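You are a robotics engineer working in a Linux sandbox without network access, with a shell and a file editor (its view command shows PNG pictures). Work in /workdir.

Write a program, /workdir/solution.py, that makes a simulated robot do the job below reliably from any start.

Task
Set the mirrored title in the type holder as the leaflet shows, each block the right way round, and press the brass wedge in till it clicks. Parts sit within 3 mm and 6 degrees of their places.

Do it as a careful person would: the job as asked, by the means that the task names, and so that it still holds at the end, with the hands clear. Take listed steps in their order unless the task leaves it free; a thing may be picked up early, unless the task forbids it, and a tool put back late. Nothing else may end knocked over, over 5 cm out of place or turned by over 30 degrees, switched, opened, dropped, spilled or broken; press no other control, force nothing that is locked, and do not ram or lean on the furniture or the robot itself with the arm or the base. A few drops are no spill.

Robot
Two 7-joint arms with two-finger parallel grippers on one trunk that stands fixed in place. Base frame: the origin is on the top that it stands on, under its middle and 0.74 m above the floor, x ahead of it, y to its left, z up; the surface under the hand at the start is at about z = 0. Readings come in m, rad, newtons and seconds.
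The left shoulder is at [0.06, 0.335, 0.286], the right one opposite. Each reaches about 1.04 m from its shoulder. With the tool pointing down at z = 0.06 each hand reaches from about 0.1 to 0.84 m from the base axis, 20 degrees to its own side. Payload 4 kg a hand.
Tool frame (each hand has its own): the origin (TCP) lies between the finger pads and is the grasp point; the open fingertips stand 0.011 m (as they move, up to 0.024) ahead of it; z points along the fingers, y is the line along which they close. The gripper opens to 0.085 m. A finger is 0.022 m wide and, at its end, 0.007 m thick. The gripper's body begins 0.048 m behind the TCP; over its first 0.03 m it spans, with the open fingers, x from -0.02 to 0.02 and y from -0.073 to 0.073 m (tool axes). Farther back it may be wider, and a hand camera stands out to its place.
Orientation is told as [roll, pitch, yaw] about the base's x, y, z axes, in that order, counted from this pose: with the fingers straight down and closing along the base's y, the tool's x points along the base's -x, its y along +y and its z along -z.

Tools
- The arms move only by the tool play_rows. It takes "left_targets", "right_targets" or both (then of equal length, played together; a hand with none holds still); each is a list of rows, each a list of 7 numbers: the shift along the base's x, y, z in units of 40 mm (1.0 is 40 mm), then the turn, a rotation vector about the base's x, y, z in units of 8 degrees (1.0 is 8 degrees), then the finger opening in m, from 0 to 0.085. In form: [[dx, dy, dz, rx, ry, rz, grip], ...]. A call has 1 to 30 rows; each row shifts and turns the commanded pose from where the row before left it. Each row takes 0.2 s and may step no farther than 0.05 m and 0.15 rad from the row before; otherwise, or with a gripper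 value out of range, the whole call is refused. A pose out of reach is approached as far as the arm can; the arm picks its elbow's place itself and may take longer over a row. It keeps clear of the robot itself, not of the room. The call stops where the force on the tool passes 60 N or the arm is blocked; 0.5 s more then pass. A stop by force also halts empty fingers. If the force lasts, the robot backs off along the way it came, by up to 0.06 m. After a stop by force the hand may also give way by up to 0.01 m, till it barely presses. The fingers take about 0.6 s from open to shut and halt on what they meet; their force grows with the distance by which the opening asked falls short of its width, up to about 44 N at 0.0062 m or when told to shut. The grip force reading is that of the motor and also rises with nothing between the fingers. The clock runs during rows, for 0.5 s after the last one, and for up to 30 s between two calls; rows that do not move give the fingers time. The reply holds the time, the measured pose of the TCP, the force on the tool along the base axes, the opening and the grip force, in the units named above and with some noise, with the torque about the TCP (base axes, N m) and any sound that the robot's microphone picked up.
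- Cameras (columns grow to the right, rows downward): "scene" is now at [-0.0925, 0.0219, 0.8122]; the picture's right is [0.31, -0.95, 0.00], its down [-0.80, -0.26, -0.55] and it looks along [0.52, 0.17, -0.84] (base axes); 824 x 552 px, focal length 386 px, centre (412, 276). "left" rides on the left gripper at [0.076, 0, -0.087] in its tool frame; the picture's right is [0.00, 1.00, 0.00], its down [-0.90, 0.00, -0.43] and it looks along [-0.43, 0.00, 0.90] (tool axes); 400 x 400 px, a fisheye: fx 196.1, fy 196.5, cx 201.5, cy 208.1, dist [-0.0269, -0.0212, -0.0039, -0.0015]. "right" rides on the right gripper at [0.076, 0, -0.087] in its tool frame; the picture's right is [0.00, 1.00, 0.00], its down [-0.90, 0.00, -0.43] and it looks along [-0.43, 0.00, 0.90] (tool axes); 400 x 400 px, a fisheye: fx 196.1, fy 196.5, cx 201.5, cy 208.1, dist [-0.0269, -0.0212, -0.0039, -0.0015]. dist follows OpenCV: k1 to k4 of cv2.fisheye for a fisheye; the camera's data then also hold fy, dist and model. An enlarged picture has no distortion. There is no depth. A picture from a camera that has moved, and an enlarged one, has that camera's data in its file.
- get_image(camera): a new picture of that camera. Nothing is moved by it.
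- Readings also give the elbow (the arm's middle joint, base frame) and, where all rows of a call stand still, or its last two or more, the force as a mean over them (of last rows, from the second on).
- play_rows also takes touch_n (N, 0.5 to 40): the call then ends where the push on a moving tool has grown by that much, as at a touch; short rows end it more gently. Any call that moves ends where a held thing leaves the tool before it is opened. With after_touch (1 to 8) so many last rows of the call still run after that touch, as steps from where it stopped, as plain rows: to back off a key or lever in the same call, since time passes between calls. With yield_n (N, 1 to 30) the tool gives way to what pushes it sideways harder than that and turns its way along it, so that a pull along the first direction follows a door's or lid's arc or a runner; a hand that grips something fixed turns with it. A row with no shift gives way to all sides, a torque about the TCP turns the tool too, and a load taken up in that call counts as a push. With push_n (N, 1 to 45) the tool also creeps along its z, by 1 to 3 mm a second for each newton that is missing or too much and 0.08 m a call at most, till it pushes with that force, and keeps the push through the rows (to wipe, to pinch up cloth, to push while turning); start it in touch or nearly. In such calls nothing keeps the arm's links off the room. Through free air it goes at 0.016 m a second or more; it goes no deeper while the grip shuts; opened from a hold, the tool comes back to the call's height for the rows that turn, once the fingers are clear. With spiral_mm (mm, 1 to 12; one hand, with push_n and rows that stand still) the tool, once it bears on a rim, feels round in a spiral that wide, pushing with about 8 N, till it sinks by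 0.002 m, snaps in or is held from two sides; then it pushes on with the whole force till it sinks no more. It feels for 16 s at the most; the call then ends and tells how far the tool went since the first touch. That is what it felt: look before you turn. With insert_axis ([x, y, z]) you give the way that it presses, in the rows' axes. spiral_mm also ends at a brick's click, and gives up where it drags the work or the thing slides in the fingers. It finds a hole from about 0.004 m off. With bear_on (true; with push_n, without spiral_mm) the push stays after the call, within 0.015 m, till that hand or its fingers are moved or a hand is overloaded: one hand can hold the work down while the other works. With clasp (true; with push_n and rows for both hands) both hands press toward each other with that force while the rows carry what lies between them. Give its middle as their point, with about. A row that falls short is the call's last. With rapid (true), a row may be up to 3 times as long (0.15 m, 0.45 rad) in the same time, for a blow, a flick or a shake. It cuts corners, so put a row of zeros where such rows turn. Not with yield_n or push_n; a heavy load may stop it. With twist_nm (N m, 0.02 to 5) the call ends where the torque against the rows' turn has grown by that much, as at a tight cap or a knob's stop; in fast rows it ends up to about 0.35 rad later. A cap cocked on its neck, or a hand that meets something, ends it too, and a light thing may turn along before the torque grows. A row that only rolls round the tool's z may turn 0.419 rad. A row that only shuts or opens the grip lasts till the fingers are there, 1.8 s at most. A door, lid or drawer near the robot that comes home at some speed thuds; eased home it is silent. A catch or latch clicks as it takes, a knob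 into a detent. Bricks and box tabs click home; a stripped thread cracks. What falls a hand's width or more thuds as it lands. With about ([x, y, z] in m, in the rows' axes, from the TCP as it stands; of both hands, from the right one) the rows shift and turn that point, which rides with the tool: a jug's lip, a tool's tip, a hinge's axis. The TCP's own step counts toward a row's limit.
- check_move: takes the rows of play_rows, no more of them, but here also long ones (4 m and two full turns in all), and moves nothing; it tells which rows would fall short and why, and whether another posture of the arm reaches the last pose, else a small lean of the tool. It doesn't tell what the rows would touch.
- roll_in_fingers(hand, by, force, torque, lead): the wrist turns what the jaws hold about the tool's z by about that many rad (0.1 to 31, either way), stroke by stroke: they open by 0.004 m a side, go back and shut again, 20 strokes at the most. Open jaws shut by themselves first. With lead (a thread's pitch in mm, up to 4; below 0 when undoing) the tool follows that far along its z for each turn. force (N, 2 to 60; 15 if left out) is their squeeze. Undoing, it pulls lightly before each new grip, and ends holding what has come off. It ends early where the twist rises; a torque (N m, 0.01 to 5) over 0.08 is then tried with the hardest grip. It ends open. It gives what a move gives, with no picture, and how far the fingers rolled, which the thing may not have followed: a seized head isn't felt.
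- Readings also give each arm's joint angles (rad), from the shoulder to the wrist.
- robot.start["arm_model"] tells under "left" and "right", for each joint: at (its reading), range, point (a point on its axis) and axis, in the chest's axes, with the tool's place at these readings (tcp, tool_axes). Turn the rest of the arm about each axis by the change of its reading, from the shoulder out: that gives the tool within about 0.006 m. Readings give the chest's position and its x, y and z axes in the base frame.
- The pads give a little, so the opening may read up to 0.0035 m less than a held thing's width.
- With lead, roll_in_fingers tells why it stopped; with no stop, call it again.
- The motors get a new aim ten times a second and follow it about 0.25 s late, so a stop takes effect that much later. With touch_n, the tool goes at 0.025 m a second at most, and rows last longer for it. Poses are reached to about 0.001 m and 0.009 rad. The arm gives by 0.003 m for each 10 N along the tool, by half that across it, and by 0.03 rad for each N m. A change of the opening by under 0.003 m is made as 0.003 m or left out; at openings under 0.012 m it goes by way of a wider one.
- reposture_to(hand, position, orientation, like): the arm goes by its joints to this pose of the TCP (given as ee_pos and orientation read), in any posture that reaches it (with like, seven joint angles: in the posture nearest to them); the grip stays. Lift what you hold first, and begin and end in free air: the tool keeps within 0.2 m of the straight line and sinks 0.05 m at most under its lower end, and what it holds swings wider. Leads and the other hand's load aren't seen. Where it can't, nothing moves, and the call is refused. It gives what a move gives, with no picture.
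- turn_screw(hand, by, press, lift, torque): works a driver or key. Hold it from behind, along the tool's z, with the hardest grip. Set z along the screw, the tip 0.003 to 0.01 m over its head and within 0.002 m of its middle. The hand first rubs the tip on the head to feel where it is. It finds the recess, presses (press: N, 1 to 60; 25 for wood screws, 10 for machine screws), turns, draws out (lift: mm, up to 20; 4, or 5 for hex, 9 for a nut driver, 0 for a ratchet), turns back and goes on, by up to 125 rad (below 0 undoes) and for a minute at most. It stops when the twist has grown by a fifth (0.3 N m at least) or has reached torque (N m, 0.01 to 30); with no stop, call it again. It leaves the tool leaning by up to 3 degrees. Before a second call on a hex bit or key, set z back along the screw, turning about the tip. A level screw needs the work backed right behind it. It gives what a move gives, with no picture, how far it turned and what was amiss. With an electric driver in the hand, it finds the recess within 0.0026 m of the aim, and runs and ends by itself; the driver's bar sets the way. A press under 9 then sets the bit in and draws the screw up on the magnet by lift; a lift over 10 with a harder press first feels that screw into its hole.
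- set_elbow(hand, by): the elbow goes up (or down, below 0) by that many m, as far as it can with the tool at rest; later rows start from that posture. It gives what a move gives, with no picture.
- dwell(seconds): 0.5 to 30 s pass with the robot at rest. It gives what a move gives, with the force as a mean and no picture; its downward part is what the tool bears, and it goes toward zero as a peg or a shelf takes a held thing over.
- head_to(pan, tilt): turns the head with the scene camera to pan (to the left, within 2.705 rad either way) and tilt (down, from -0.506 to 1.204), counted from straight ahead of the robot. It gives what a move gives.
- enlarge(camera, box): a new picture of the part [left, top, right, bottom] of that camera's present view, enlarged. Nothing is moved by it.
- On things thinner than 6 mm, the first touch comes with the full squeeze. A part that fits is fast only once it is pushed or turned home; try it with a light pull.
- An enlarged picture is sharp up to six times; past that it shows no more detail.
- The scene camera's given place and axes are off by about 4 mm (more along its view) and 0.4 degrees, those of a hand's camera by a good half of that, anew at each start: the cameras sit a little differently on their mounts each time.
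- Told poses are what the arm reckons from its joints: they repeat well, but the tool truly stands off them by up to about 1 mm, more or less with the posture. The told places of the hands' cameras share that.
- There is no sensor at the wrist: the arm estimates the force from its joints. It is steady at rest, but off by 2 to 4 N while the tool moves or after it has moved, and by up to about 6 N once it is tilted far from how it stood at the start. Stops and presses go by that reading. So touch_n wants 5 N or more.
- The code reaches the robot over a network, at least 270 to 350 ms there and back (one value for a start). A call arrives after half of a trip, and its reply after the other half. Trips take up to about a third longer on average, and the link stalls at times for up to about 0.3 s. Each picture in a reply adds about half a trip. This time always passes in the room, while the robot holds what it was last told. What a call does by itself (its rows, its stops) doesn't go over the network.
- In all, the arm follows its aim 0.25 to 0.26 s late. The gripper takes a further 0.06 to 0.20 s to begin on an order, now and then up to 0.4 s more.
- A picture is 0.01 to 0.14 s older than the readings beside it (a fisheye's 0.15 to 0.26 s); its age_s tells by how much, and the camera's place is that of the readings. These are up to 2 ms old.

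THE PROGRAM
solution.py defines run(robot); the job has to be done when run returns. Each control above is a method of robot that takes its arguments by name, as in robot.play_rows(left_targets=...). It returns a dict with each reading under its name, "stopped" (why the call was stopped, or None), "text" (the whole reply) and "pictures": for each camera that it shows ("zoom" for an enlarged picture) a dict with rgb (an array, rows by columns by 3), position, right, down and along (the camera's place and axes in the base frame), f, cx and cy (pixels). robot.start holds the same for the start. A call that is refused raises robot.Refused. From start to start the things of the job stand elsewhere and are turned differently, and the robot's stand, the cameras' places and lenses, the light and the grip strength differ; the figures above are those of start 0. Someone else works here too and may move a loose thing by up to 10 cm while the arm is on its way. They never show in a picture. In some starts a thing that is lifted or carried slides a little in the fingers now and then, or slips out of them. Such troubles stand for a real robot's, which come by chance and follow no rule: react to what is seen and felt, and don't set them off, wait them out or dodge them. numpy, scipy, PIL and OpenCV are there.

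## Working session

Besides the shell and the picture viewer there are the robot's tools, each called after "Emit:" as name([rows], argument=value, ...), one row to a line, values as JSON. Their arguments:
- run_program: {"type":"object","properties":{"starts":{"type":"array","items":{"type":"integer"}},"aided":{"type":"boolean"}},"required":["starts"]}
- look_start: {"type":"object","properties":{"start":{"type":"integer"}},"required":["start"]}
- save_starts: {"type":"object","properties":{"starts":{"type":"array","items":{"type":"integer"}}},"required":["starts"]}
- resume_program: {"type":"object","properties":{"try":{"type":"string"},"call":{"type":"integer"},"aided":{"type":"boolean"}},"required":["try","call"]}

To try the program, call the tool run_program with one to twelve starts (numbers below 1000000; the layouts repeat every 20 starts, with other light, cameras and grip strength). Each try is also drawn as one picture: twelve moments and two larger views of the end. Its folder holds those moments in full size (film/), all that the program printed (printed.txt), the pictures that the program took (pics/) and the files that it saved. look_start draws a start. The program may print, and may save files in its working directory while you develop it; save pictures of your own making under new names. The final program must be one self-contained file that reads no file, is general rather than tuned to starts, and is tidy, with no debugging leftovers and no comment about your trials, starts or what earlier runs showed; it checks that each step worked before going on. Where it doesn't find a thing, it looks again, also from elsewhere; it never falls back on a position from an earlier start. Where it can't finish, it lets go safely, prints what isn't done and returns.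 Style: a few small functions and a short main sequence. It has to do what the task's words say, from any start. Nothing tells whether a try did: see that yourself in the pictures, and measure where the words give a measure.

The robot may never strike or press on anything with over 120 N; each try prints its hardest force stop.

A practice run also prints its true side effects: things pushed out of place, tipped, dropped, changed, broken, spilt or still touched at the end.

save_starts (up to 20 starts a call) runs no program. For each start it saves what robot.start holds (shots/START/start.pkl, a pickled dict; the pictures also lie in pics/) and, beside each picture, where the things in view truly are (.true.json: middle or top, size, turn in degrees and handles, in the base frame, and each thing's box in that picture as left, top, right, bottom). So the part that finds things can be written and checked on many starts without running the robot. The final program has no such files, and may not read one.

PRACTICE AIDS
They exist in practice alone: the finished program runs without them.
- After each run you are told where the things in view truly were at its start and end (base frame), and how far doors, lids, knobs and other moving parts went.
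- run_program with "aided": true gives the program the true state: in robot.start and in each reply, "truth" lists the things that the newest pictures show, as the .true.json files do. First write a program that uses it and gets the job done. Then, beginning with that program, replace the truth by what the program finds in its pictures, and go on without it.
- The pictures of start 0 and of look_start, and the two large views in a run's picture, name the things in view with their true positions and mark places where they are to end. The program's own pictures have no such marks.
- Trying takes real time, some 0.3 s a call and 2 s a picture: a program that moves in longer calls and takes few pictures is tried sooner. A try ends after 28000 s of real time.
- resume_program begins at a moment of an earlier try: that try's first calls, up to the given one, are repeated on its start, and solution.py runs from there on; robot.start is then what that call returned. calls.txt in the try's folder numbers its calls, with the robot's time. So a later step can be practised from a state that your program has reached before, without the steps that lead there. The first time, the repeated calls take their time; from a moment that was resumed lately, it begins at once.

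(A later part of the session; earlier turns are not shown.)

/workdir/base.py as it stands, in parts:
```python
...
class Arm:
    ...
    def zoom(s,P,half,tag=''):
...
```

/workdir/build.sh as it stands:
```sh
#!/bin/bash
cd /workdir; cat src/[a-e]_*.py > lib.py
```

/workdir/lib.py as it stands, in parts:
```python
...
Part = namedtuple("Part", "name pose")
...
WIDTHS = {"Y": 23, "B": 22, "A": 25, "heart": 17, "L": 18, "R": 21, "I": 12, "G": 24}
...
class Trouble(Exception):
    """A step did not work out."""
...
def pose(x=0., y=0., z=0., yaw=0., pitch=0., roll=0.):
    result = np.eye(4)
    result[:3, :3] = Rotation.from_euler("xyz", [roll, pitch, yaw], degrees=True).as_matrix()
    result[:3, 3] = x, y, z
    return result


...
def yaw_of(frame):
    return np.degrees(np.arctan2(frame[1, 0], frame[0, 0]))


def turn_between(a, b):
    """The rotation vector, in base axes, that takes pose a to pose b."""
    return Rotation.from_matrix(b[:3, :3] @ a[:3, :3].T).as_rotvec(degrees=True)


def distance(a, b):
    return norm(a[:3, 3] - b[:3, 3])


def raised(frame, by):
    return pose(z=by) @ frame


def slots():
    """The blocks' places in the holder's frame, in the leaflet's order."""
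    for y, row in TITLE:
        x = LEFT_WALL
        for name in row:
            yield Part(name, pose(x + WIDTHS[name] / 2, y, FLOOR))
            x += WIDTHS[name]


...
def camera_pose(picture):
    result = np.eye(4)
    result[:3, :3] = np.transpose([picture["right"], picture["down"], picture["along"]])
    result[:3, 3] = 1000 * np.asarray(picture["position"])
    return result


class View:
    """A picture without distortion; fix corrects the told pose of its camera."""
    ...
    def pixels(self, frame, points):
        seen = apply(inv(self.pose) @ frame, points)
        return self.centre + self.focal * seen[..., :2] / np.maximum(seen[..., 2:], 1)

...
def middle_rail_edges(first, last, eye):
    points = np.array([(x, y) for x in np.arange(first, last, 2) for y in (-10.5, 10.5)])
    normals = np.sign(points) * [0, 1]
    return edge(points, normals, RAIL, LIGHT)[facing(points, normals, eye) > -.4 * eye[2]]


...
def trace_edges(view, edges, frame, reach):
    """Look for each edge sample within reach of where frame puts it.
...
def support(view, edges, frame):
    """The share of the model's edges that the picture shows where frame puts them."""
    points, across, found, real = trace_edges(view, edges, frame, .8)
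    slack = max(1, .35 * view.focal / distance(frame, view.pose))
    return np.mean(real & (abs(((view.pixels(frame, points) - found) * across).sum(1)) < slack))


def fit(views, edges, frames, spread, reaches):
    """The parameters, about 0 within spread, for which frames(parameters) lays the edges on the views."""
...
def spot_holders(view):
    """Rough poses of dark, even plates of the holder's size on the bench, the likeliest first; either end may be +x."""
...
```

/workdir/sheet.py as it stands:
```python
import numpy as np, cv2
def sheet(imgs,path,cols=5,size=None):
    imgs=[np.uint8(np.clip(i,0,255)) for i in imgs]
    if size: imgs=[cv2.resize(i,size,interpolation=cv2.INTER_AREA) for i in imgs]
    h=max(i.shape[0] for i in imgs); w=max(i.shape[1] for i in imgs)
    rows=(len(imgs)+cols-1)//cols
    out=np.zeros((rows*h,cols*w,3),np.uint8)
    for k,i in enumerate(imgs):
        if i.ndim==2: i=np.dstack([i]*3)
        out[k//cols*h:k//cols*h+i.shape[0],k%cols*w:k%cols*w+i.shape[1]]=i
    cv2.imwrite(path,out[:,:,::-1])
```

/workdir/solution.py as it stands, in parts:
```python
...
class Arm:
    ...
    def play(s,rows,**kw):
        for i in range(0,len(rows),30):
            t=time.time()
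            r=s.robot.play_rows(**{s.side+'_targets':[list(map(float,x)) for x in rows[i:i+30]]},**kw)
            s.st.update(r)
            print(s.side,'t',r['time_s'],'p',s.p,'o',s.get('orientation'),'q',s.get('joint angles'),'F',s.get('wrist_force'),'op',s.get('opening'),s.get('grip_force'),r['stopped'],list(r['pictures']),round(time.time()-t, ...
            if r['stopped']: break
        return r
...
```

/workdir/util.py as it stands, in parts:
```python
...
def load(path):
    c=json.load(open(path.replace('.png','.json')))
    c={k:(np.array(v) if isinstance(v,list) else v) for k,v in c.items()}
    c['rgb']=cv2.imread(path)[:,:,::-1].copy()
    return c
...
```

```bash
cd /workdir; cat > src/c_arm.py <<'EOF'


# ---------------------------------------------------------------- the robot
# A hand's frame has its origin between the fingertips, z back along the fingers, y along their
# closing; its camera is on the -x side.

TCP = pose(z=24)
WRIST = pose(z=333.5)
REACH = 255, 715                   # least and greatest distance from shoulder to wrist
TRAVEL = 53                        # fingertip height at which a held part clears all others
PARKED = {"left": (75, 280), "right": (30, 480)}    # bearing from the shoulder, and height


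class Camera:
    def __init__(self, robot, name, picture, carrier=lambda: np.eye(4)):
        self.robot, self.name, self.lens, self.carrier = robot, name, picture, carrier
        self.mount = inv(carrier()) @ camera_pose(picture)
        self.fix = np.eye(4)

    def look(self, frame, half):
        """An enlarged view of what lies within half of a frame's origin."""
        seen = (inv(self.carrier() @ self.mount) @ frame)[:3, 3]
        off_axis = max(norm(seen[:2]), 1e-6)
        spread = np.arctan2(off_axis, seen[2]) if "dist" in self.lens else off_axis / max(seen[2], 1)
        middle = [self.lens["cx"], self.lens["cy"]] + self.lens["f"] * spread * seen[:2] / off_axis
        size, margin = self.lens["rgb"].shape[1::-1], self.lens["f"] * half / norm(seen)
        low, high = np.clip([middle - margin, middle + margin], 0, size)
        if min(high - low) < 10:
            raise Trouble(f"the {self.name} camera cannot see the place")
        reply = self.robot.enlarge(camera=self.name, box=[int(value) for value in (*low, *high)])
        return View(reply["pictures"]["zoom"], self.fix)


class Arm:
    def __init__(self, robot, side):
        self.robot, self.side = robot, side
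        self.shoulder = np.array([60, 330 if side == "left" else -330, 286])
        self.note(robot.start)
        self.aim, self.opening, self.parked = self.hand, self.gap, False
        self.camera = Camera(robot, side, robot.start["pictures"][side], lambda: self.hand)

    def note(self, reply):
        roll, pitch, yaw = np.degrees(reply[f"{self.side}_orientation"])
        self.hand = pose(*1000 * np.array(reply[f"{self.side}_ee_pos"]), yaw, pitch, roll) @ inv(TCP)
        self.gap = 1000 * reply[f"{self.side}_opening"]

    def to_wrist(self, hand):
        return (hand @ WRIST)[:3, 3] - self.shoulder

    def bearing(self, hand):
        x, y, _ = self.to_wrist(hand)
        return np.degrees(np.arctan2(y, x))

    def twist(self, hand):
        """The hand's turn against the arm, 0 to 360; the last joint cannot pass through 0."""
        return (yaw_of(upright(hand)) - self.bearing(hand)) % 360

    def reaches(self, hand):
        return REACH[0] < norm(self.to_wrist(hand)) < REACH[1] and 25 < self.twist(hand) < 335

    def path(self, start, goal, step=30, turn=7.5):
        """Poses on a straight way, bent round the shoulder where it would come too near."""
        spin = self.twist(goal) + self.bearing(goal) - self.twist(start) - self.bearing(start)
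        leans = np.array([turn_between(upright(end), end) for end in (start, goal)])
        count = max(1, distance(start, goal) / step, (abs(spin) + norm(leans[1] - leans[0])) / turn)
        poses = []
        for share in np.linspace(0, 1, int(np.ceil(count)) + 1)[1:]:
            hand = pose(yaw=yaw_of(upright(start)) + share * spin)
            hand[:3, :3] = Rotation.from_rotvec([1 - share, share] @ leans, degrees=True).as_matrix() @ hand[:3, :3]
            hand[:3, 3] = (1 - share) * start[:3, 3] + share * goal[:3, 3]
            wrist = self.to_wrist(hand)
            nearest = np.sqrt(max(0, (REACH[0] - 5) ** 2 - wrist[2] ** 2))
            hand[:2, 3] += wrist[:2] * max(0, nearest / norm(wrist[:2]) - 1)
            poses.append(hand)
        if any(distance(a @ TCP, b @ TCP) > 1.6 * step for a, b in zip([start] + poses, poses)):
            return self.path(start, goal, step, turn * .6 * min(1, (abs(spin) + 1) / turn / count))
        return poses

    def rows(self, poses):
        tcps = [hand @ TCP for hand in [self.aim] + poses]
        return [[*map(float, (b - a)[:3, 3] / 40), *map(float, turn_between(a, b) / 8), self.opening / 1000]
                for a, b in zip(tcps, tcps[1:])]

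    def can_pass(self, *goals):
        """Whether the robot finds the way through these poses in reach and clear of itself."""
        poses = []
        for start, goal in zip((self.aim,) + goals, goals):
            poses += self.path(start, goal, 200, 60)
        return "fall short" not in self.robot.check_move(**{f"{self.side}_targets": self.rows(poses)})["text"]

    def play(self, poses, **options):
        """Go through poses and return the reply; the commanded pose is kept track of in aim."""
        self.parked = False
        for first in range(0, len(poses), 30):
            piece = poses[first:first + 30]
            reply = self.robot.play_rows(**{f"{self.side}_targets": self.rows(piece)}, **options)
            self.note(reply)
            if reply["stopped"] or distance(self.hand, piece[-1]) > 5:
                self.aim = self.hand
                break
            self.aim = piece[-1]
        return reply

    def move(self, *goals):
        """Go through free air and come to rest."""
        poses = [hand for start, goal in zip((self.aim,) + goals, goals) for hand in self.path(start, goal)]
        reply = self.play(poses + 2 * poses[-1:])
        if reply["stopped"] or distance(self.hand, goals[-1]) > 5:
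            raise Trouble(f"the {self.side} hand did not get there: {reply['stopped']}")
        self.aim = blend(self.aim, self.hand, .3)

    def travel(self, goal):
        """Rise clear of the parts, then go to a pose."""
        self.move(above(self.aim), goal)

    def feel(self, goal, force=6, step=2):
        """Go straight toward a pose till the hand meets something; returns the reply."""
        start = self.aim
        reply = self.play(self.path(start, goal, step), touch_n=force)
        way = (goal - start)[:3, 3]
        if reply["stopped"]:
            self.aim = blend(start, goal, (self.hand - start)[:3, 3] @ way / (way @ way))
        return reply

    def set_opening(self, opening):
        self.opening = opening
        self.play([self.aim] * 4)

    def park(self):
        """Take the hand out of the other's way and out of the head's view, with the elbow up."""
        bearing, height = PARKED[self.side]
        goal = pose(*self.shoulder[:2], height, bearing) @ pose(x=290, yaw=180)
        if not self.parked:
            self.travel(goal)
        self.parked = True

    def straighten(self):
        """Park by the joints, from any posture."""
        bearing, height = PARKED[self.side]
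        goal = pose(*self.shoulder[:2], height, bearing) @ pose(x=290, yaw=180) @ TCP
        like = np.radians([bearing if self.side == "right" else -bearing, 0, 0, 95, 0, 85, 0])
        self.note(self.robot.reposture_to(hand=self.side, position=list(goal[:3, 3] / 1000),
                                          orientation=[0, 0, np.radians(yaw_of(goal))], like=list(like)))
        self.aim, self.parked = self.hand, True
EOF
cat >> src/a_model.py <<'EOF'
EOF
python - <<'EOF'
s=open('/workdir/src/a_model.py').read()
s=s.replace('''def slots():''','''def blend(a, b, share):
    """The pose that lies this share of the way from a to b."""
    result = a + share * (b - a)
    result[:3, :3] = Rotation.from_rotvec(share * turn_between(a, b), degrees=True).as_matrix() @ a[:3, :3]
    return result


def upright(frame):
    """A pose with its lean taken out."""
    yaw = np.arctan2(frame[1, 0] - frame[0, 1], frame[0, 0] + frame[1, 1])
    return pose(*frame[:3, 3], np.degrees(yaw))


def slots():''')
open('/workdir/src/a_model.py','w').write(s)
s=open('/workdir/src/c_arm.py').read()
s=s.replace('''class Camera:''','''def above(hand, height=TRAVEL):
    """The pose in which the hand is drawn back along its fingers to at least this height."""
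    return hand @ pose(z=max(0, height - hand[2, 3]) / hand[2, 2])


class Camera:''')
open('/workdir/src/c_arm.py','w').write(s)
EOF
./build.sh; cp lib.py solution.py; cat >> solution.py <<'EOF'

import pickle
def run(robot):
    np.set_printoptions(suppress=True,precision=1,linewidth=200)
    arms=[Arm(robot,'left'),Arm(robot,'right')]
    for arm in arms:
        arm.straighten()
    r=robot.head_to(pan=.45,tilt=1.05)
    print(r['text'], list(r['pictures']))
    pic=robot.get_image(camera='scene')['pictures']['scene']
    head=Camera(robot,'scene',pic)
    h=spot_holders(View(pic))[0]
    if h[1,0]>0: h=h@pose(yaw=180)
    print(h[:3,3],yaw_of(h))
    head.look(h,90)
    for x,y in product((-440,-220,0),(-210,50)):
        head.look(h@pose(x,y),150)
    for arm in arms:
        arm.opening=85
        for twist in (180,90,270):
            hand=pose(*h[:2,3],115); hand=hand@pose(yaw=arm.bearing(hand)+twist)
            print(arm.side,twist,arm.reaches(hand),arm.can_pass(hand))
            if arm.can_pass(hand):
                arm.travel(hand); arm.camera.look(raised(h,15),105)
        arm.park()
    robot.get_image(camera='scene')
EOF
```

```text
(no output)
```

Emit:
run_program(starts=[2,5,8,12,14,15], aided=true)

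```text
start 2: the program ran to its end; ended at 73 s after 38 calls; force stops 0; side effects: none; picture: runs/007_start2/film.png
truly, at the start (base frame, m): type block middle [0.34, 0.146, 0.018], turned 21.0 degrees; type block middle [0.444, 0.158, 0.018], turned -7.0 degrees; type block middle [0.45, 0.229, 0.018], turned -142.0 degrees; type block middle [0.32, 0.203, 0.018], turned -142.0 degrees; type block middle [0.406, 0.191, 0.018], turned -136.0 degrees; type block middle [0.313, 0.372, 0.012], turned -112.0 degrees; type block middle [0.365, 0.24, 0.018], turned 41.0 degrees; type block middle [0.403, 0.105, 0.018], turned -139.0 degrees; type block middle [0.561, 0.135, 0.012], turned 141.0 degrees; locking wedge middle [0.319, 0.118, 0.017], turned -140.0 degrees; type board middle [0.391, 0.178, 0.005], turned -140.0 degrees; leaflet middle [0.653, 0.04, 0.133], turned -135.0 degrees; leaflet middle [0.349, -0.264, 0.133], turned -135.0 degrees; tie ribbon middle [0.119, -0.113, 0.001]
truly, at the end (base frame, m): type block middle [0.34, 0.146, 0.018], turned 21.0 degrees; type block middle [0.444, 0.158, 0.018], turned -7.0 degrees; type block middle [0.45, 0.229, 0.018], turned -142.0 degrees; type block middle [0.32, 0.203, 0.018], turned -142.0 degrees; type block middle [0.406, 0.191, 0.018], turned -136.0 degrees; type block middle [0.313, 0.372, 0.012], turned -112.0 degrees; type block middle [0.365, 0.24, 0.018], turned 41.0 degrees; type block middle [0.403, 0.105, 0.018], turned -139.0 degrees; type block middle [0.561, 0.135, 0.012], turned 141.0 degrees; locking wedge middle [0.319, 0.118, 0.017], turned -140.0 degrees; leaflet middle [0.349, -0.264, 0.133], turned -135.0 degrees
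time_s: 18.4
left_ee_pos: [0.1348, 0.6099, 0.3042]
left_orientation: [0.002, 0.0, -1.833]
left_wrist_force: [0.9, 0.3, 1.3]
left_ft_torque: [-0.15, 0.11, 0.16]
left_opening: 0.0853
left_grip_force: 0.1
left_joint angles: [-1.115, -0.031, 0.194, 1.901, 0.005, 1.272, 0.0]
left_elbow: [0.0501, 0.3219, 0.7058]
right_ee_pos: [0.3111, -0.185, 0.5039]
right_orientation: [0.0, -0.003, -2.616]
right_wrist_force: [0.7, 1.6, -0.2]
right_ft_torque: [-0.22, 0.15, -0.06]
right_opening: 0.0853
right_grip_force: 0.0
right_joint angles: [0.63, -0.014, 0.108, 1.237, 0.002, 1.922, 0.005]
right_elbow: [0.059, -0.3369, 0.7069]
chest position: [0.0001, -0.0001, 0.2858]
chest axes: [[1.0, 0.0, 0.0], [0.0, 1.0, 0.0], [0.0, 0.0, 1.0]]
head pan, tilt: [0.452, 1.049] []
[239.   4.   0.] -135.0
left 180 True True
left 90 True True
left 270 True True
right 180 True True
right 90 True True
right 270 True True

start 5: the program ran to its end; ended at 47 s after 31 calls; force stops 0; side effects: none; picture: runs/007_start5/film.png
truly, at the start (base frame, m): type block middle [0.302, 0.081, 0.018], turned -26.0 degrees; type block middle [0.408, 0.079, 0.018], turned -114.0 degrees; type block middle [0.375, 0.157, 0.018], turned -129.0 degrees; type block middle [0.253, 0.104, 0.018], turned -129.0 degrees; type block middle [0.34, 0.111, 0.018], turned -123.0 degrees; type block middle [0.271, 0.28, 0.012], turned -94.0 degrees; type block middle [0.289, 0.15, 0.018], turned 54.0 degrees; type block middle [0.355, 0.026, 0.018], turned -126.0 degrees; type block middle [0.512, 0.159, 0.012], turned -114.0 degrees; locking wedge middle [0.271, 0.021, 0.017], turned -127.0 degrees; leaflet middle [0.582, -0.02, 0.133], turned -135.0 degrees; type board middle [0.327, 0.095, 0.005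], turned -127.0 degrees; leaflet middle [0.278, -0.335, 0.133], turned -135.0 degrees
truly, at the end (base frame, m): type block middle [0.302, 0.081, 0.018], turned -26.0 degrees; type block middle [0.408, 0.079, 0.018], turned -114.0 degrees; type block middle [0.375, 0.157, 0.018], turned -129.0 degrees; type block middle [0.253, 0.104, 0.018], turned -129.0 degrees; type block middle [0.34, 0.111, 0.018], turned -123.0 degrees; type block middle [0.271, 0.28, 0.012], turned -94.0 degrees; type block middle [0.289, 0.15, 0.018], turned 54.0 degrees; type block middle [0.355, 0.026, 0.018], turned -126.0 degrees; type block middle [0.512, 0.159, 0.012], turned -114.0 degrees; locking wedge middle [0.271, 0.021, 0.017], turned -127.0 degrees; leaflet middle [0.278, -0.335, 0.133], turned -135.0 degrees
time_s: 16.6
left_ee_pos: [0.1356, 0.6096, 0.3043]
left_orientation: [0.0, 0.004, -1.832]
left_wrist_force: [-0.2, 1.2, 0.7]
left_ft_torque: [-0.01, 0.25, -0.16]
left_opening: 0.0853
left_grip_force: 0.1
left_joint angles: [-1.442, -0.024, -0.126, 1.894, -0.003, 1.269, 0.007]
left_elbow: [0.053, 0.3199, 0.706]
right_ee_pos: [0.3111, -0.1848, 0.5035]
right_orientation: [-0.005, -0.002, -2.618]
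right_wrist_force: [0.2, -1.4, 0.3]
right_ft_torque: [0.08, 0.17, -0.1]
right_opening: 0.0853
right_grip_force: 0.1
right_joint angles: [0.578, -0.014, 0.061, 1.239, -0.003, 1.92, 0.005]
right_elbow: [0.058, -0.337, 0.7072]
chest position: [-0.0, -0.0001, 0.2858]
chest axes: [[1.0, 0.0, 0.0], [0.0, 1.0, 0.0], [0.0, 0.0, 1.0]]
head pan, tilt: [0.449, 1.052] []
[161. -56.   0.] -135.0
left 180 True False
left 90 True False
left 270 True False
right 180 True True
right 90 True True
right 270 True True

start 8: the program ran to its end; ended at 47 s after 31 calls; force stops 0; side effects: none; picture: runs/007_start8/film.png
truly, at the start (base frame, m): type block middle [0.275, 0.095, 0.018], turned 37.0 degrees; type block middle [0.364, 0.054, 0.018], turned 124.0 degrees; type block middle [0.371, 0.161, 0.018], turned -148.0 degrees; type block middle [0.257, 0.158, 0.018], turned -151.0 degrees; type block middle [0.323, 0.128, 0.018], turned -142.0 degrees; type block middle [0.503, 0.186, 0.012], turned -139.0 degrees; type block middle [0.287, 0.181, 0.018], turned 35.0 degrees; type block middle [0.301, 0.047, 0.018], turned 136.0 degrees; type block middle [0.517, 0.095, 0.012], turned -85.0 degrees; locking wedge middle [0.229, 0.064, 0.017], turned -146.0 degrees; leaflet middle [0.582, -0.031, 0.133], turned -135.0 degrees; leaflet middle [0.278, -0.335, 0.133], turned -135.0 degrees; type board middle [0.307, 0.117, 0.005], turned -146.0 degrees
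truly, at the end (base frame, m): type block middle [0.275, 0.095, 0.018], turned 37.0 degrees; type block middle [0.364, 0.054, 0.018], turned 124.0 degrees; type block middle [0.371, 0.161, 0.018], turned -148.0 degrees; type block middle [0.257, 0.158, 0.018], turned -151.0 degrees; type block middle [0.323, 0.128, 0.018], turned -142.0 degrees; type block middle [0.503, 0.186, 0.012], turned -139.0 degrees; type block middle [0.287, 0.181, 0.018], turned 35.0 degrees; type block middle [0.301, 0.047, 0.018], turned 136.0 degrees; type block middle [0.517, 0.095, 0.012], turned -85.0 degrees; locking wedge middle [0.229, 0.064, 0.017], turned -146.0 degrees; leaflet middle [0.278, -0.335, 0.133], turned -135.0 degrees
time_s: 17.4
left_ee_pos: [0.1354, 0.61, 0.3039]
left_orientation: [-0.003, -0.003, -1.836]
left_wrist_force: [1.7, -1.0, 0.0]
left_ft_torque: [0.1, 0.19, -0.14]
left_opening: 0.0852
left_grip_force: 0.1
left_joint angles: [-1.491, -0.017, -0.178, 1.888, 0.0, 1.274, 0.007]
left_elbow: [0.054, 0.322, 0.707]
right_ee_pos: [0.3116, -0.1849, 0.5043]
right_orientation: [0.002, 0.004, -2.616]
right_wrist_force: [-0.2, -0.2, 0.4]
right_ft_torque: [-0.02, -0.05, -0.19]
right_opening: 0.0852
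right_grip_force: 0.0
right_joint angles: [0.431, -0.012, -0.087, 1.236, 0.002, 1.916, 0.007]
right_elbow: [0.0569, -0.337, 0.707]
chest position: [-0.0001, -0.0001, 0.2858]
chest axes: [[1.0, 0.0, 0.0], [0.0, 1.0, 0.0], [0.0, 0.0, 1.0]]
head pan, tilt: [0.45, 1.051] []
[167. -53.   0.] -135.0
left 180 True False
left 90 True False
left 270 True False
right 180 True True
right 90 True True
right 270 True True

start 12: the program ran to its end; ended at 70 s after 38 calls; force stops 0; side effects: none; picture: runs/007_start12/film.png
truly, at the start (base frame, m): type block middle [0.239, 0.353, 0.018], turned 94.0 degrees; type block middle [0.302, 0.412, 0.018], turned -93.0 degrees; type block middle [0.237, 0.469, 0.018], turned -91.0 degrees; type block middle [0.175, 0.352, 0.018], turned -91.0 degrees; type block middle [0.217, 0.407, 0.018], turned 15.0 degrees; type block middle [0.15, 0.597, 0.012], turned -90.0 degrees; type block middle [0.174, 0.41, 0.018], turned 92.0 degrees; type block middle [0.317, 0.324, 0.018], turned 145.0 degrees; type block middle [0.379, 0.418, 0.012], turned 86.0 degrees; locking wedge middle [0.24, 0.297, 0.017], turned -89.0 degrees; leaflet middle [0.534, 0.49, 0.133], turned -90.0 degrees; leaflet middle [0.534, 0.06, 0.133], turned -90.0 degrees; tie ribbon middle [0.264, 0.005, 0.001]; type board middle [0.238, 0.391, 0.005], turned -89.0 degrees
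truly, at the end (base frame, m): type block middle [0.239, 0.353, 0.018], turned 94.0 degrees; type block middle [0.302, 0.412, 0.018], turned -93.0 degrees; type block middle [0.237, 0.469, 0.018], turned -91.0 degrees; type block middle [0.175, 0.352, 0.018], turned -91.0 degrees; type block middle [0.217, 0.407, 0.018], turned 15.0 degrees; type block middle [0.15, 0.597, 0.012], turned -90.0 degrees; type block middle [0.174, 0.41, 0.018], turned 92.0 degrees; type block middle [0.317, 0.324, 0.018], turned 145.0 degrees; type block middle [0.379, 0.418, 0.012], turned 86.0 degrees; locking wedge middle [0.24, 0.297, 0.017], turned -89.0 degrees; type board middle [0.238, 0.391, 0.005], turned -89.0 degrees
time_s: 16.7
left_ee_pos: [0.1355, 0.61, 0.3039]
left_orientation: [0.005, 0.0, -1.831]
left_wrist_force: [1.5, -1.7, -1.7]
left_ft_torque: [0.38, 0.28, -0.23]
left_opening: 0.085
left_grip_force: 0.0
left_joint angles: [-1.108, -0.03, 0.204, 1.901, 0.0, 1.272, 0.0]
left_elbow: [0.0499, 0.322, 0.706]
right_ee_pos: [0.3104, -0.1848, 0.5042]
right_orientation: [0.002, 0.0, -2.62]
right_wrist_force: [-1.7, 1.9, -0.3]
right_ft_torque: [-0.19, -0.13, -0.1]
right_opening: 0.085
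right_grip_force: 0.1
right_joint angles: [0.67, -0.017, 0.143, 1.241, 0.003, 1.918, -0.002]
right_elbow: [0.0578, -0.3382, 0.7071]
chest position: [-0.0001, -0.0001, 0.2858]
chest axes: [[1.0, 0.0, 0.0], [0.0, 1.0, 0.0], [0.0, 0.0, 1.0]]
head pan, tilt: [0.452, 1.049] []
[251. 175.   0.] -90.00000000000003
left 180 True True
left 90 True True
left 270 True True
right 180 True True
right 90 True True
right 270 True True

start 14: the program ran to its end; ended at 47 s after 31 calls; force stops 0; side effects: none; picture: runs/007_start14/film.png
truly, at the start (base frame, m): type block middle [0.286, 0.111, 0.018], turned 49.0 degrees; type block middle [0.372, 0.109, 0.018], turned -138.0 degrees; type block middle [0.366, 0.195, 0.018], turned -136.0 degrees; type block middle [0.24, 0.155, 0.018], turned -136.0 degrees; type block middle [0.326, 0.153, 0.018], turned -130.0 degrees; type block middle [0.504, 0.201, 0.012], turned -133.0 degrees; type block middle [0.28, 0.197, 0.018], turned 47.0 degrees; type block middle [0.323, 0.07, 0.018], turned -23.0 degrees; type block middle [0.491, 0.098, 0.012], turned 159.0 degrees; locking wedge middle [0.247, 0.07, 0.017], turned -134.0 degrees; leaflet middle [0.582, -0.031, 0.133], turned -135.0 degrees; type board middle [0.312, 0.138, 0.005], turned -134.0 degrees; leaflet middle [0.278, -0.335, 0.133], turned -135.0 degrees
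truly, at the end (base frame, m): type block middle [0.286, 0.111, 0.018], turned 49.0 degrees; type block middle [0.372, 0.109, 0.018], turned -138.0 degrees; type block middle [0.366, 0.195, 0.018], turned -136.0 degrees; type block middle [0.24, 0.155, 0.018], turned -136.0 degrees; type block middle [0.326, 0.153, 0.018], turned -130.0 degrees; type block middle [0.504, 0.201, 0.012], turned -133.0 degrees; type block middle [0.28, 0.197, 0.018], turned 47.0 degrees; type block middle [0.323, 0.07, 0.018], turned -23.0 degrees; type block middle [0.491, 0.098, 0.012], turned 159.0 degrees; locking wedge middle [0.247, 0.07, 0.017], turned -134.0 degrees; leaflet middle [0.278, -0.335, 0.133], turned -135.0 degrees
time_s: 16.0
left_ee_pos: [0.1355, 0.6102, 0.3045]
left_orientation: [0.004, -0.002, -1.831]
left_wrist_force: [1.8, 0.1, 1.9]
left_ft_torque: [0.0, 0.19, 0.01]
left_opening: 0.0851
left_grip_force: 0.1
left_joint angles: [-1.438, -0.021, -0.119, 1.89, -0.007, 1.274, 0.01]
left_elbow: [0.0528, 0.321, 0.7059]
right_ee_pos: [0.3112, -0.1848, 0.5038]
right_orientation: [-0.002, 0.004, -2.615]
right_wrist_force: [-0.4, -0.8, -0.8]
right_ft_torque: [0.04, 0.05, -0.01]
right_opening: 0.0851
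right_grip_force: 0.1
right_joint angles: [0.611, -0.019, 0.091, 1.243, 0.0, 1.913, 0.005]
right_elbow: [0.057, -0.339, 0.7071]
chest position: [0.0001, -0.0, 0.2858]
chest axes: [[1.0, 0.0, 0.0], [0.0, 1.0, 0.0], [0.0, 0.0, 1.0]]
head pan, tilt: [0.454, 1.051] []
[167. -62.   0.] -135.0
left 180 True False
left 90 True False
left 270 True False
right 180 True True
right 90 True True
right 270 True True

start 15: the program ran to its end; ended at 70 s after 38 calls; force stops 0; side effects: none; picture: runs/007_start15/film.png
truly, at the start (base frame, m): type block middle [0.233, 0.16, 0.018], turned 86.0 degrees; type block middle [0.304, 0.21, 0.018], turned -101.0 degrees; type block middle [0.273, 0.255, 0.018], turned 165.0 degrees; type block middle [0.187, 0.168, 0.018], turned -125.0 degrees; type block middle [0.24, 0.217, 0.018], turned -93.0 degrees; type block middle [0.156, 0.401, 0.012], turned 100.0 degrees; type block middle [0.177, 0.225, 0.018], turned 84.0 degrees; type block middle [0.297, 0.152, 0.018], turned -96.0 degrees; type block middle [0.297, 0.39, 0.012], turned 136.0 degrees; locking wedge middle [0.227, 0.104, 0.017], turned -97.0 degrees; leaflet middle [0.534, -0.14, 0.133], turned -90.0 degrees; type board middle [0.238, 0.197, 0.005], turned -97.0 degrees; leaflet middle [0.534, 0.29, 0.133], turned -90.0 degrees; tie ribbon middle [0.264, -0.195, 0.001]; door lever middle [0.672, 0.911, 0.281], turned to -0.0 degrees (shut 0.0, open 40.0)
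truly, at the end (base frame, m): type block middle [0.233, 0.16, 0.018], turned 86.0 degrees; type block middle [0.304, 0.21, 0.018], turned -101.0 degrees; type block middle [0.273, 0.255, 0.018], turned 165.0 degrees; type block middle [0.187, 0.168, 0.018], turned -125.0 degrees; type block middle [0.24, 0.217, 0.018], turned -93.0 degrees; type block middle [0.156, 0.401, 0.012], turned 100.0 degrees; type block middle [0.177, 0.225, 0.018], turned 84.0 degrees; type block middle [0.297, 0.152, 0.018], turned -96.0 degrees; type block middle [0.297, 0.39, 0.012], turned 136.0 degrees; locking wedge middle [0.227, 0.104, 0.017], turned -97.0 degrees
truly, parts that move: door lever turns from 0 (shut) to 40 (open) degrees: -0 at the start, -0 to -0 on the way, -0 at the end
time_s: 16.6
left_ee_pos: [0.1354, 0.61, 0.304]
left_orientation: [0.003, -0.002, -1.827]
left_wrist_force: [-0.4, 1.5, 0.3]
left_ft_torque: [-0.28, 0.03, -0.12]
left_opening: 0.0853
left_grip_force: 0.2
left_joint angles: [-1.079, -0.03, 0.232, 1.901, 0.003, 1.272, -0.005]
left_elbow: [0.0501, 0.323, 0.706]
right_ee_pos: [0.3113, -0.1848, 0.5043]
right_orientation: [0.001, 0.005, -2.618]
right_wrist_force: [-0.4, -0.3, -1.0]
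right_ft_torque: [0.16, 0.0, -0.04]
right_opening: 0.0853
right_grip_force: 0.1
right_joint angles: [0.651, -0.019, 0.126, 1.243, 0.003, 1.915, 0.0]
right_elbow: [0.0569, -0.3389, 0.7071]
chest position: [0.0, 0.0001, 0.2856]
chest axes: [[1.0, 0.0, 0.0], [0.0, 1.0, 0.0], [0.0, 0.0, 1.0]]
head pan, tilt: [0.452, 1.051] []
[257. -26.   0.] -90.00000000000003
left 180 True True
left 90 True True
left 270 True True
right 180 True True
right 90 True True
right 270 True True
```

```bash
cd /workdir; ls runs/007_start12/pics | grep png | tr '\n' ' '; python -c "
import cv2,glob
from sheet import sheet
fs=sorted(glob.glob('runs/007_start12/pics/*.png'))[3:]
ims=[cv2.imread(f)[:,:,::-1] for f in fs]
sheet([i for i in ims if i.shape[1]>400],'v/a.png',3,(618,414))
ims=[cv2.imread(f)[:,:,::-1] for s in (12,5,2) for f in sorted(glob.glob(f'runs/007_start{s}/pics/*zoom.png'))]
sheet([i for i in ims if i.shape[1]==400],'v/b.png',6,(320,320))
"
```

```text
000_left.png 000_right.png 000_scene.png 006_scene.png 007_zoom.png 008_zoom.png 009_zoom.png 010_zoom.png 011_zoom.png 012_zoom.png 013_zoom.png 018_zoom.png 023_zoom.png 029_zoom.png 036_zoom.png 041_zoom.png 046_zoom.png 049_scene.png 
```

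View /workdir/v/a.png

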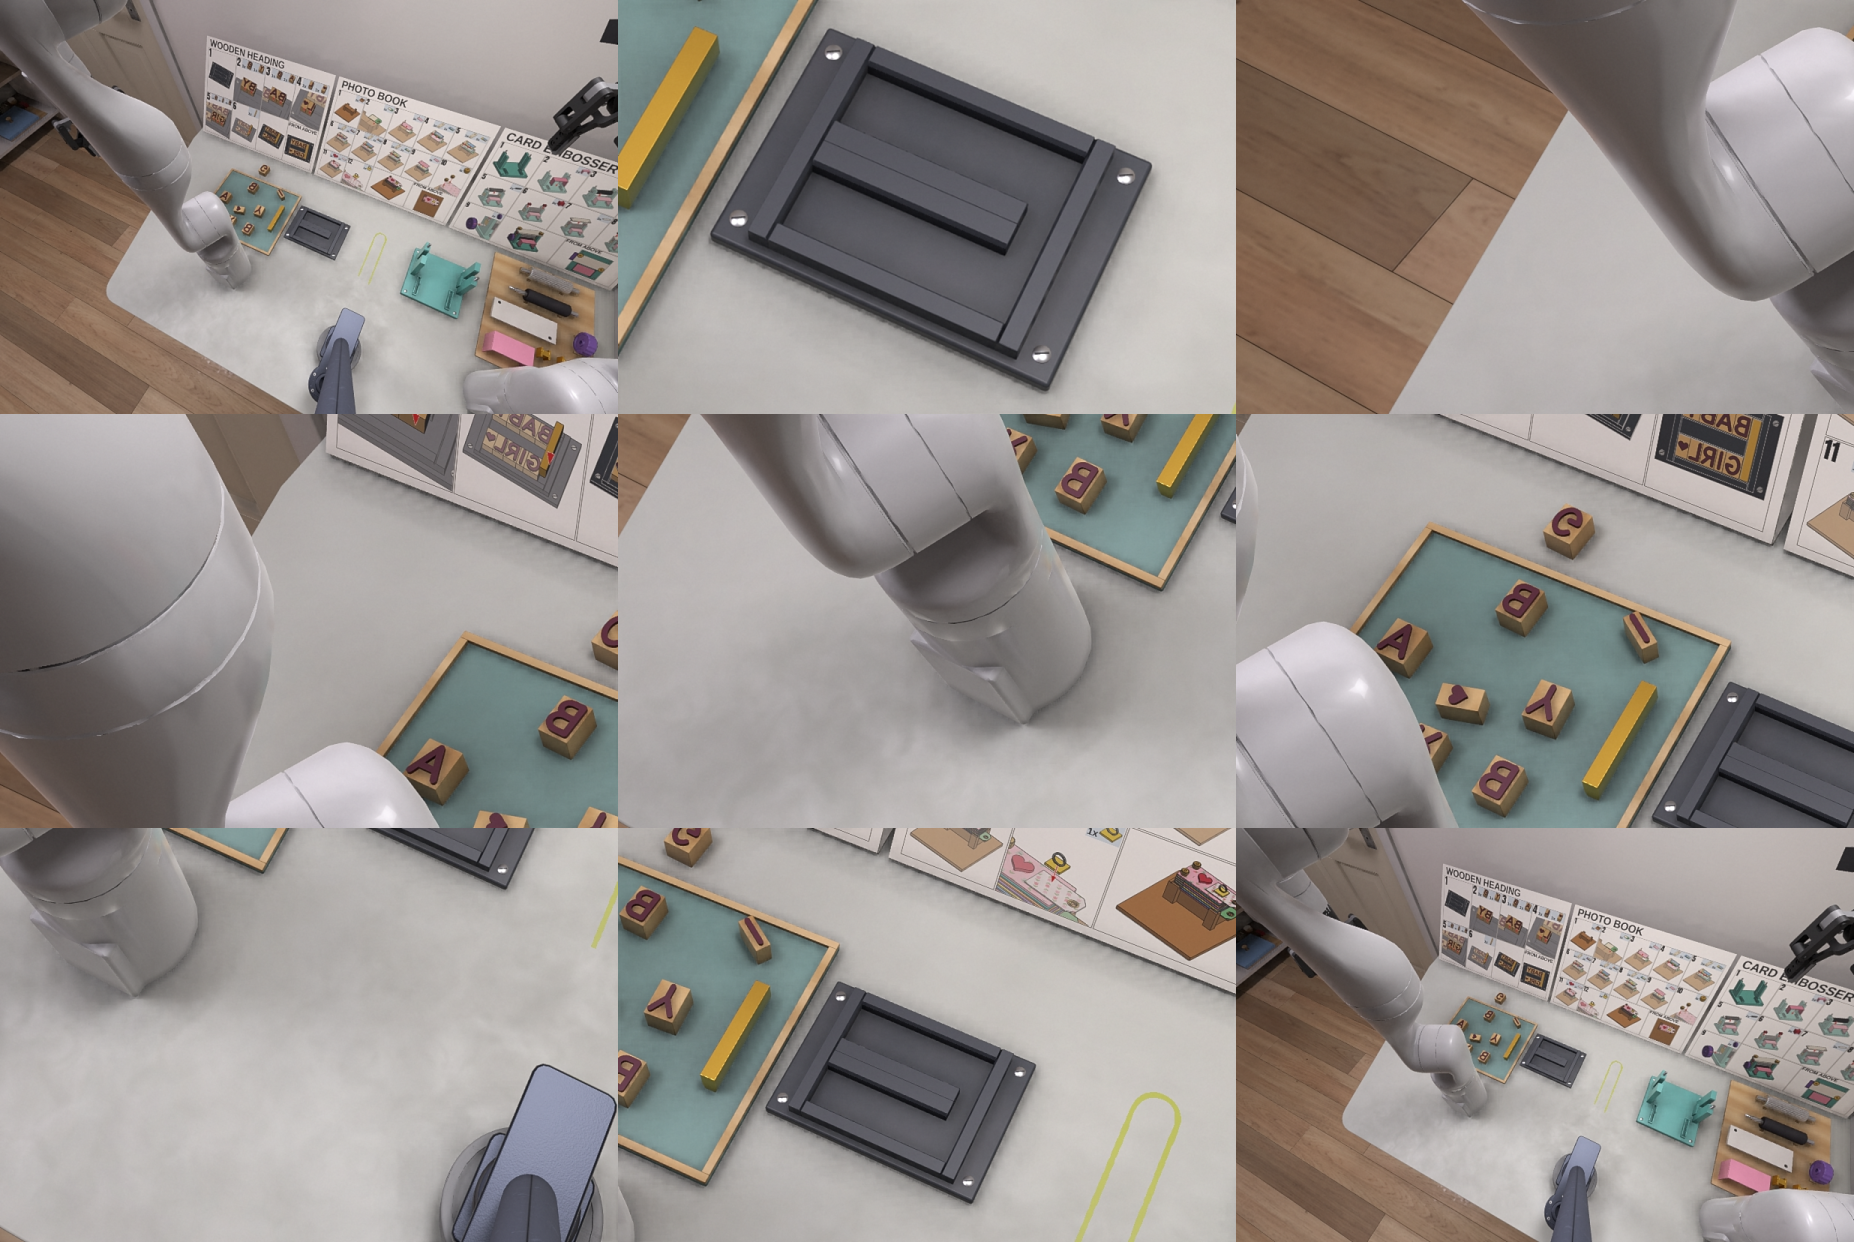

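View /workdir/v/b.png

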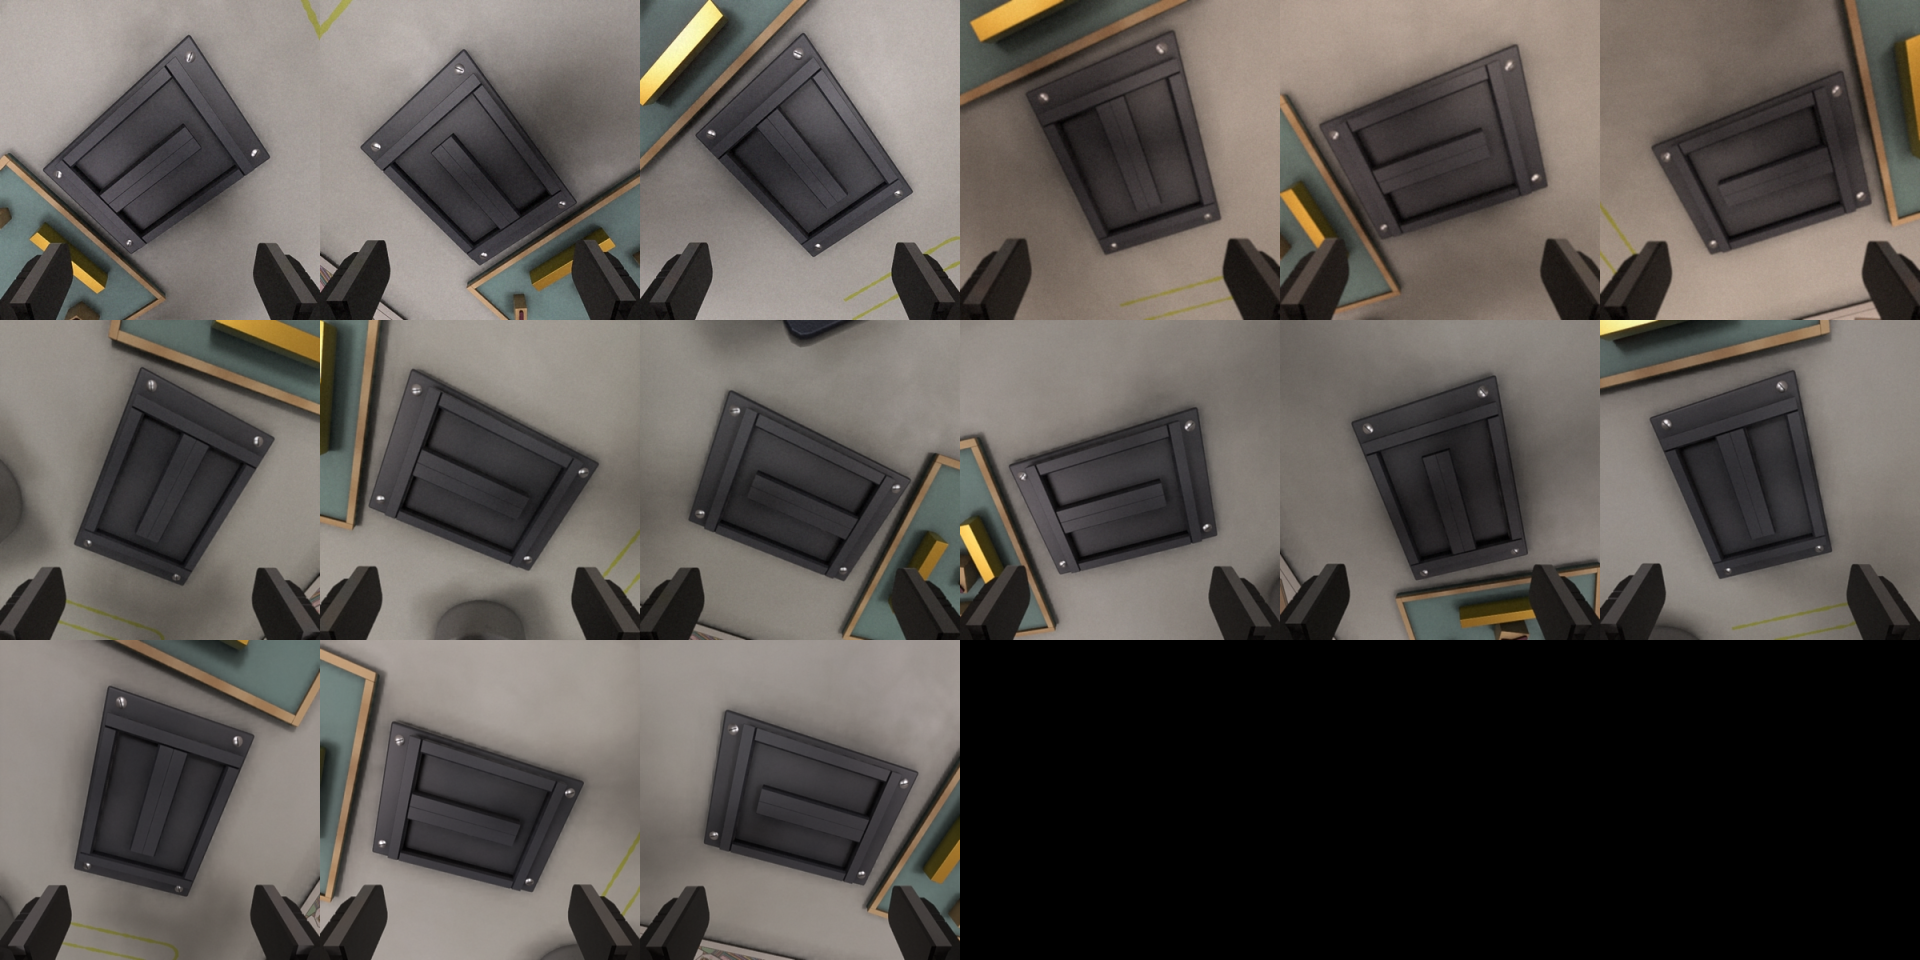

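```bash
cd /workdir; cat > dbg.py <<'EOF'
import glob, json, numpy as np, cv2, util
from lib import *
import lib
from sheet import sheet
np.set_printoptions(suppress=True,precision=2,linewidth=200)
NAMES=['Y','B','A','B','heart','L','R','I','G']
def truth(start):
    t=json.load(open(f'/workdir/shots/{start%20}/pics/000_scene.true.json'))['things']
    return parts_of(t)
def parts_of(t):
    out=[]; W={v:k for k,v in WIDTHS.items()}
    for x in t:
        if x['name']=='type block': out.append(Part(W[round(x['size'][0]*1000)],pose(x['centre'][0]*1000,x['centre'][1]*1000,x['foot_top_z'][0]*1000,x['yaw'])))
        if x['name']=='locking wedge': out.append(Part('wedge',pose(x['centre'][0]*1000,x['centre'][1]*1000,x['foot_top_z'][0]*1000,x['yaw']+90)))
    return out
def six(f):
    e=Rotation.from_matrix(f[:3,:3]).as_euler('xyz',degrees=True)
    return np.r_[f[:3,3],e[::-1]]
def overlay(view,edges,frame,img=None,k=2,reach=.8):
    if img is None: img=cv2.resize(np.uint8(np.clip(view.rgb*1.3,0,255)),None,fx=k,fy=k,interpolation=cv2.INTER_CUBIC)
    pts,across,found,real=trace_edges(view,edges,frame,reach)
    px=view.pixels(frame,pts)
    slack = max(1, .35 * view.focal / distance(frame, view.pose))
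    ok=real&(abs(((px-found)*across).sum(1))<slack)
    for p,o in zip(px,ok):
        cv2.circle(img,tuple(np.int32(np.round(((p+.5)*k-.5)*16))),16,(0,255,0) if o else (255,0,0),-1,cv2.LINE_AA,4)
    return img
def zooms(run):
    return [util.load(f) for f in sorted(glob.glob(f'/workdir/runs/{run}/pics/*zoom.png'))]
EOF
cat > t2.py <<'EOF'
from dbg import *
ims=[]
for s in (2,5,8,12,14,15):
    run=f'007_start{s}'
    pic=util.load(sorted(glob.glob(f'runs/{run}/pics/*scene.png'))[1])
    Z=zooms(run)
    h=spot_holders(View(pic))[0]; v=View(Z[0])
    h=h@pose(*fit([v],holder_edges,lambda x:[h@pose(*x)],(10,10,2,3,.2,.2),(6,4,2,1,.8)))
    sup=[support(v,lambda eye:middle_rail_edges(-52,-41,eye),h@pose(yaw=a)) for a in (0,180)]
    h=h@pose(yaw=180*np.argmax(sup))
    print(s,six(h),support(v,holder_edges,h),sup)
    ims.append(overlay(v,holder_edges,h,k=1))
    hand=[z for z in Z if z['rgb'].shape[1]==400]
    for i in range(0,len(hand),3):
        views=[View(z) for z in hand[i:i+3]]
        h0=pose(*h[:2,3],0,yaw_of(h))
        def frames(x): return [w.pose@inv(pose(*x[6:]))@inv(w.pose)@h0@pose(*x[:6]) for w in views]
        x=fit(views,holder_edges,frames,(8,8,.3,2,.1,.1,3,3,3,.4,.4,.4),(10,6,4,2,1,.8))
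        print('   ',six(h0@pose(*x[:6])),x[6:],np.round([support(w,holder_edges,f) for w,f in zip(views,frames(x))],2))
        if s==12: ims+= [overlay(w,holder_edges,f,k=1) for w,f in zip(views,frames(x))][:3]
sheet([i for i in ims if i.shape[1]>400][:2]+[cv2.resize(i,(552,552)) for i in ims if i.shape[1]==400][:2],'v/a.png',2)
EOF
python t2.py
```

```text
2 [ 242.46    4.83    3.77 -135.14    0.05    0.14] 0.588477366255144 [np.float64(0.0), np.float64(0.8333333333333334)]
    [ 236.95   10.72   -0.02 -134.83    0.02   -0.04] [ 1.52 -0.37 -2.45 -0.18 -0.21  0.16] [1. 1. 1.]
    [ 238.76   10.07   -0.01 -135.09    0.02   -0.02] [-0.1  -1.22 -1.77  0.07  0.14 -0.02] [1. 1. 1.]
5 [ 165.76  -56.09   -4.04 -135.07    0.01   -0.2 ] 1.0 [np.float64(0.0), np.float64(1.0)]
    [ 166.73  -61.64    0.03 -135.26    0.02    0.01] [-0.23 -0.81  2.07  0.04  0.11 -0.03] [1. 1. 1.]
8 [ 171.16  -56.62   -3.51 -134.76   -0.13   -0.03] 1.0 [np.float64(0.0), np.float64(1.0)]
    [ 166.34  -62.45    0.   -135.2     0.02    0.02] [-0.8  -1.51  0.45  0.01 -0.12  0.13] [0.99 0.98 0.96]
12 [256.52 175.2   -5.87 -90.07  -0.22  -0.12] 1.0 [np.float64(0.0), np.float64(1.0)]
    [259.43 175.25  -0.02 -90.02   0.04  -0.  ] [-0.54  0.22 -3.    0.09  0.1   0.12] [1. 1. 1.]
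    [258.53 174.29   0.03 -90.09   0.02  -0.02] [-2.88  0.62  3.89  0.06 -0.02 -0.16] [0.98 0.99 0.96]
14 [ 170.3   -63.48   -0.14 -135.03   -0.03    0.02] 1.0 [np.float64(0.0), np.float64(1.0)]
    [ 167.    -59.48    0.01 -135.18   -0.04   -0.04] [1.39 0.39 1.8  0.11 0.25 0.16] [1.   1.   0.99]
15 [257.7  -26.98   6.38 -89.98  -0.     0.11] 1.0 [np.float64(0.0), np.float64(1.0)]
    [259.56 -25.2   -0.01 -89.93   0.05  -0.01] [-0.3  -1.17  0.36  0.07  0.14 -0.14] [0.98 0.99 1.  ]
    [259.35 -25.22   0.02 -90.3    0.04   0.04] [-1.01  1.07  2.68  0.09  0.24  0.21] [1.   0.99 1.  ]
```

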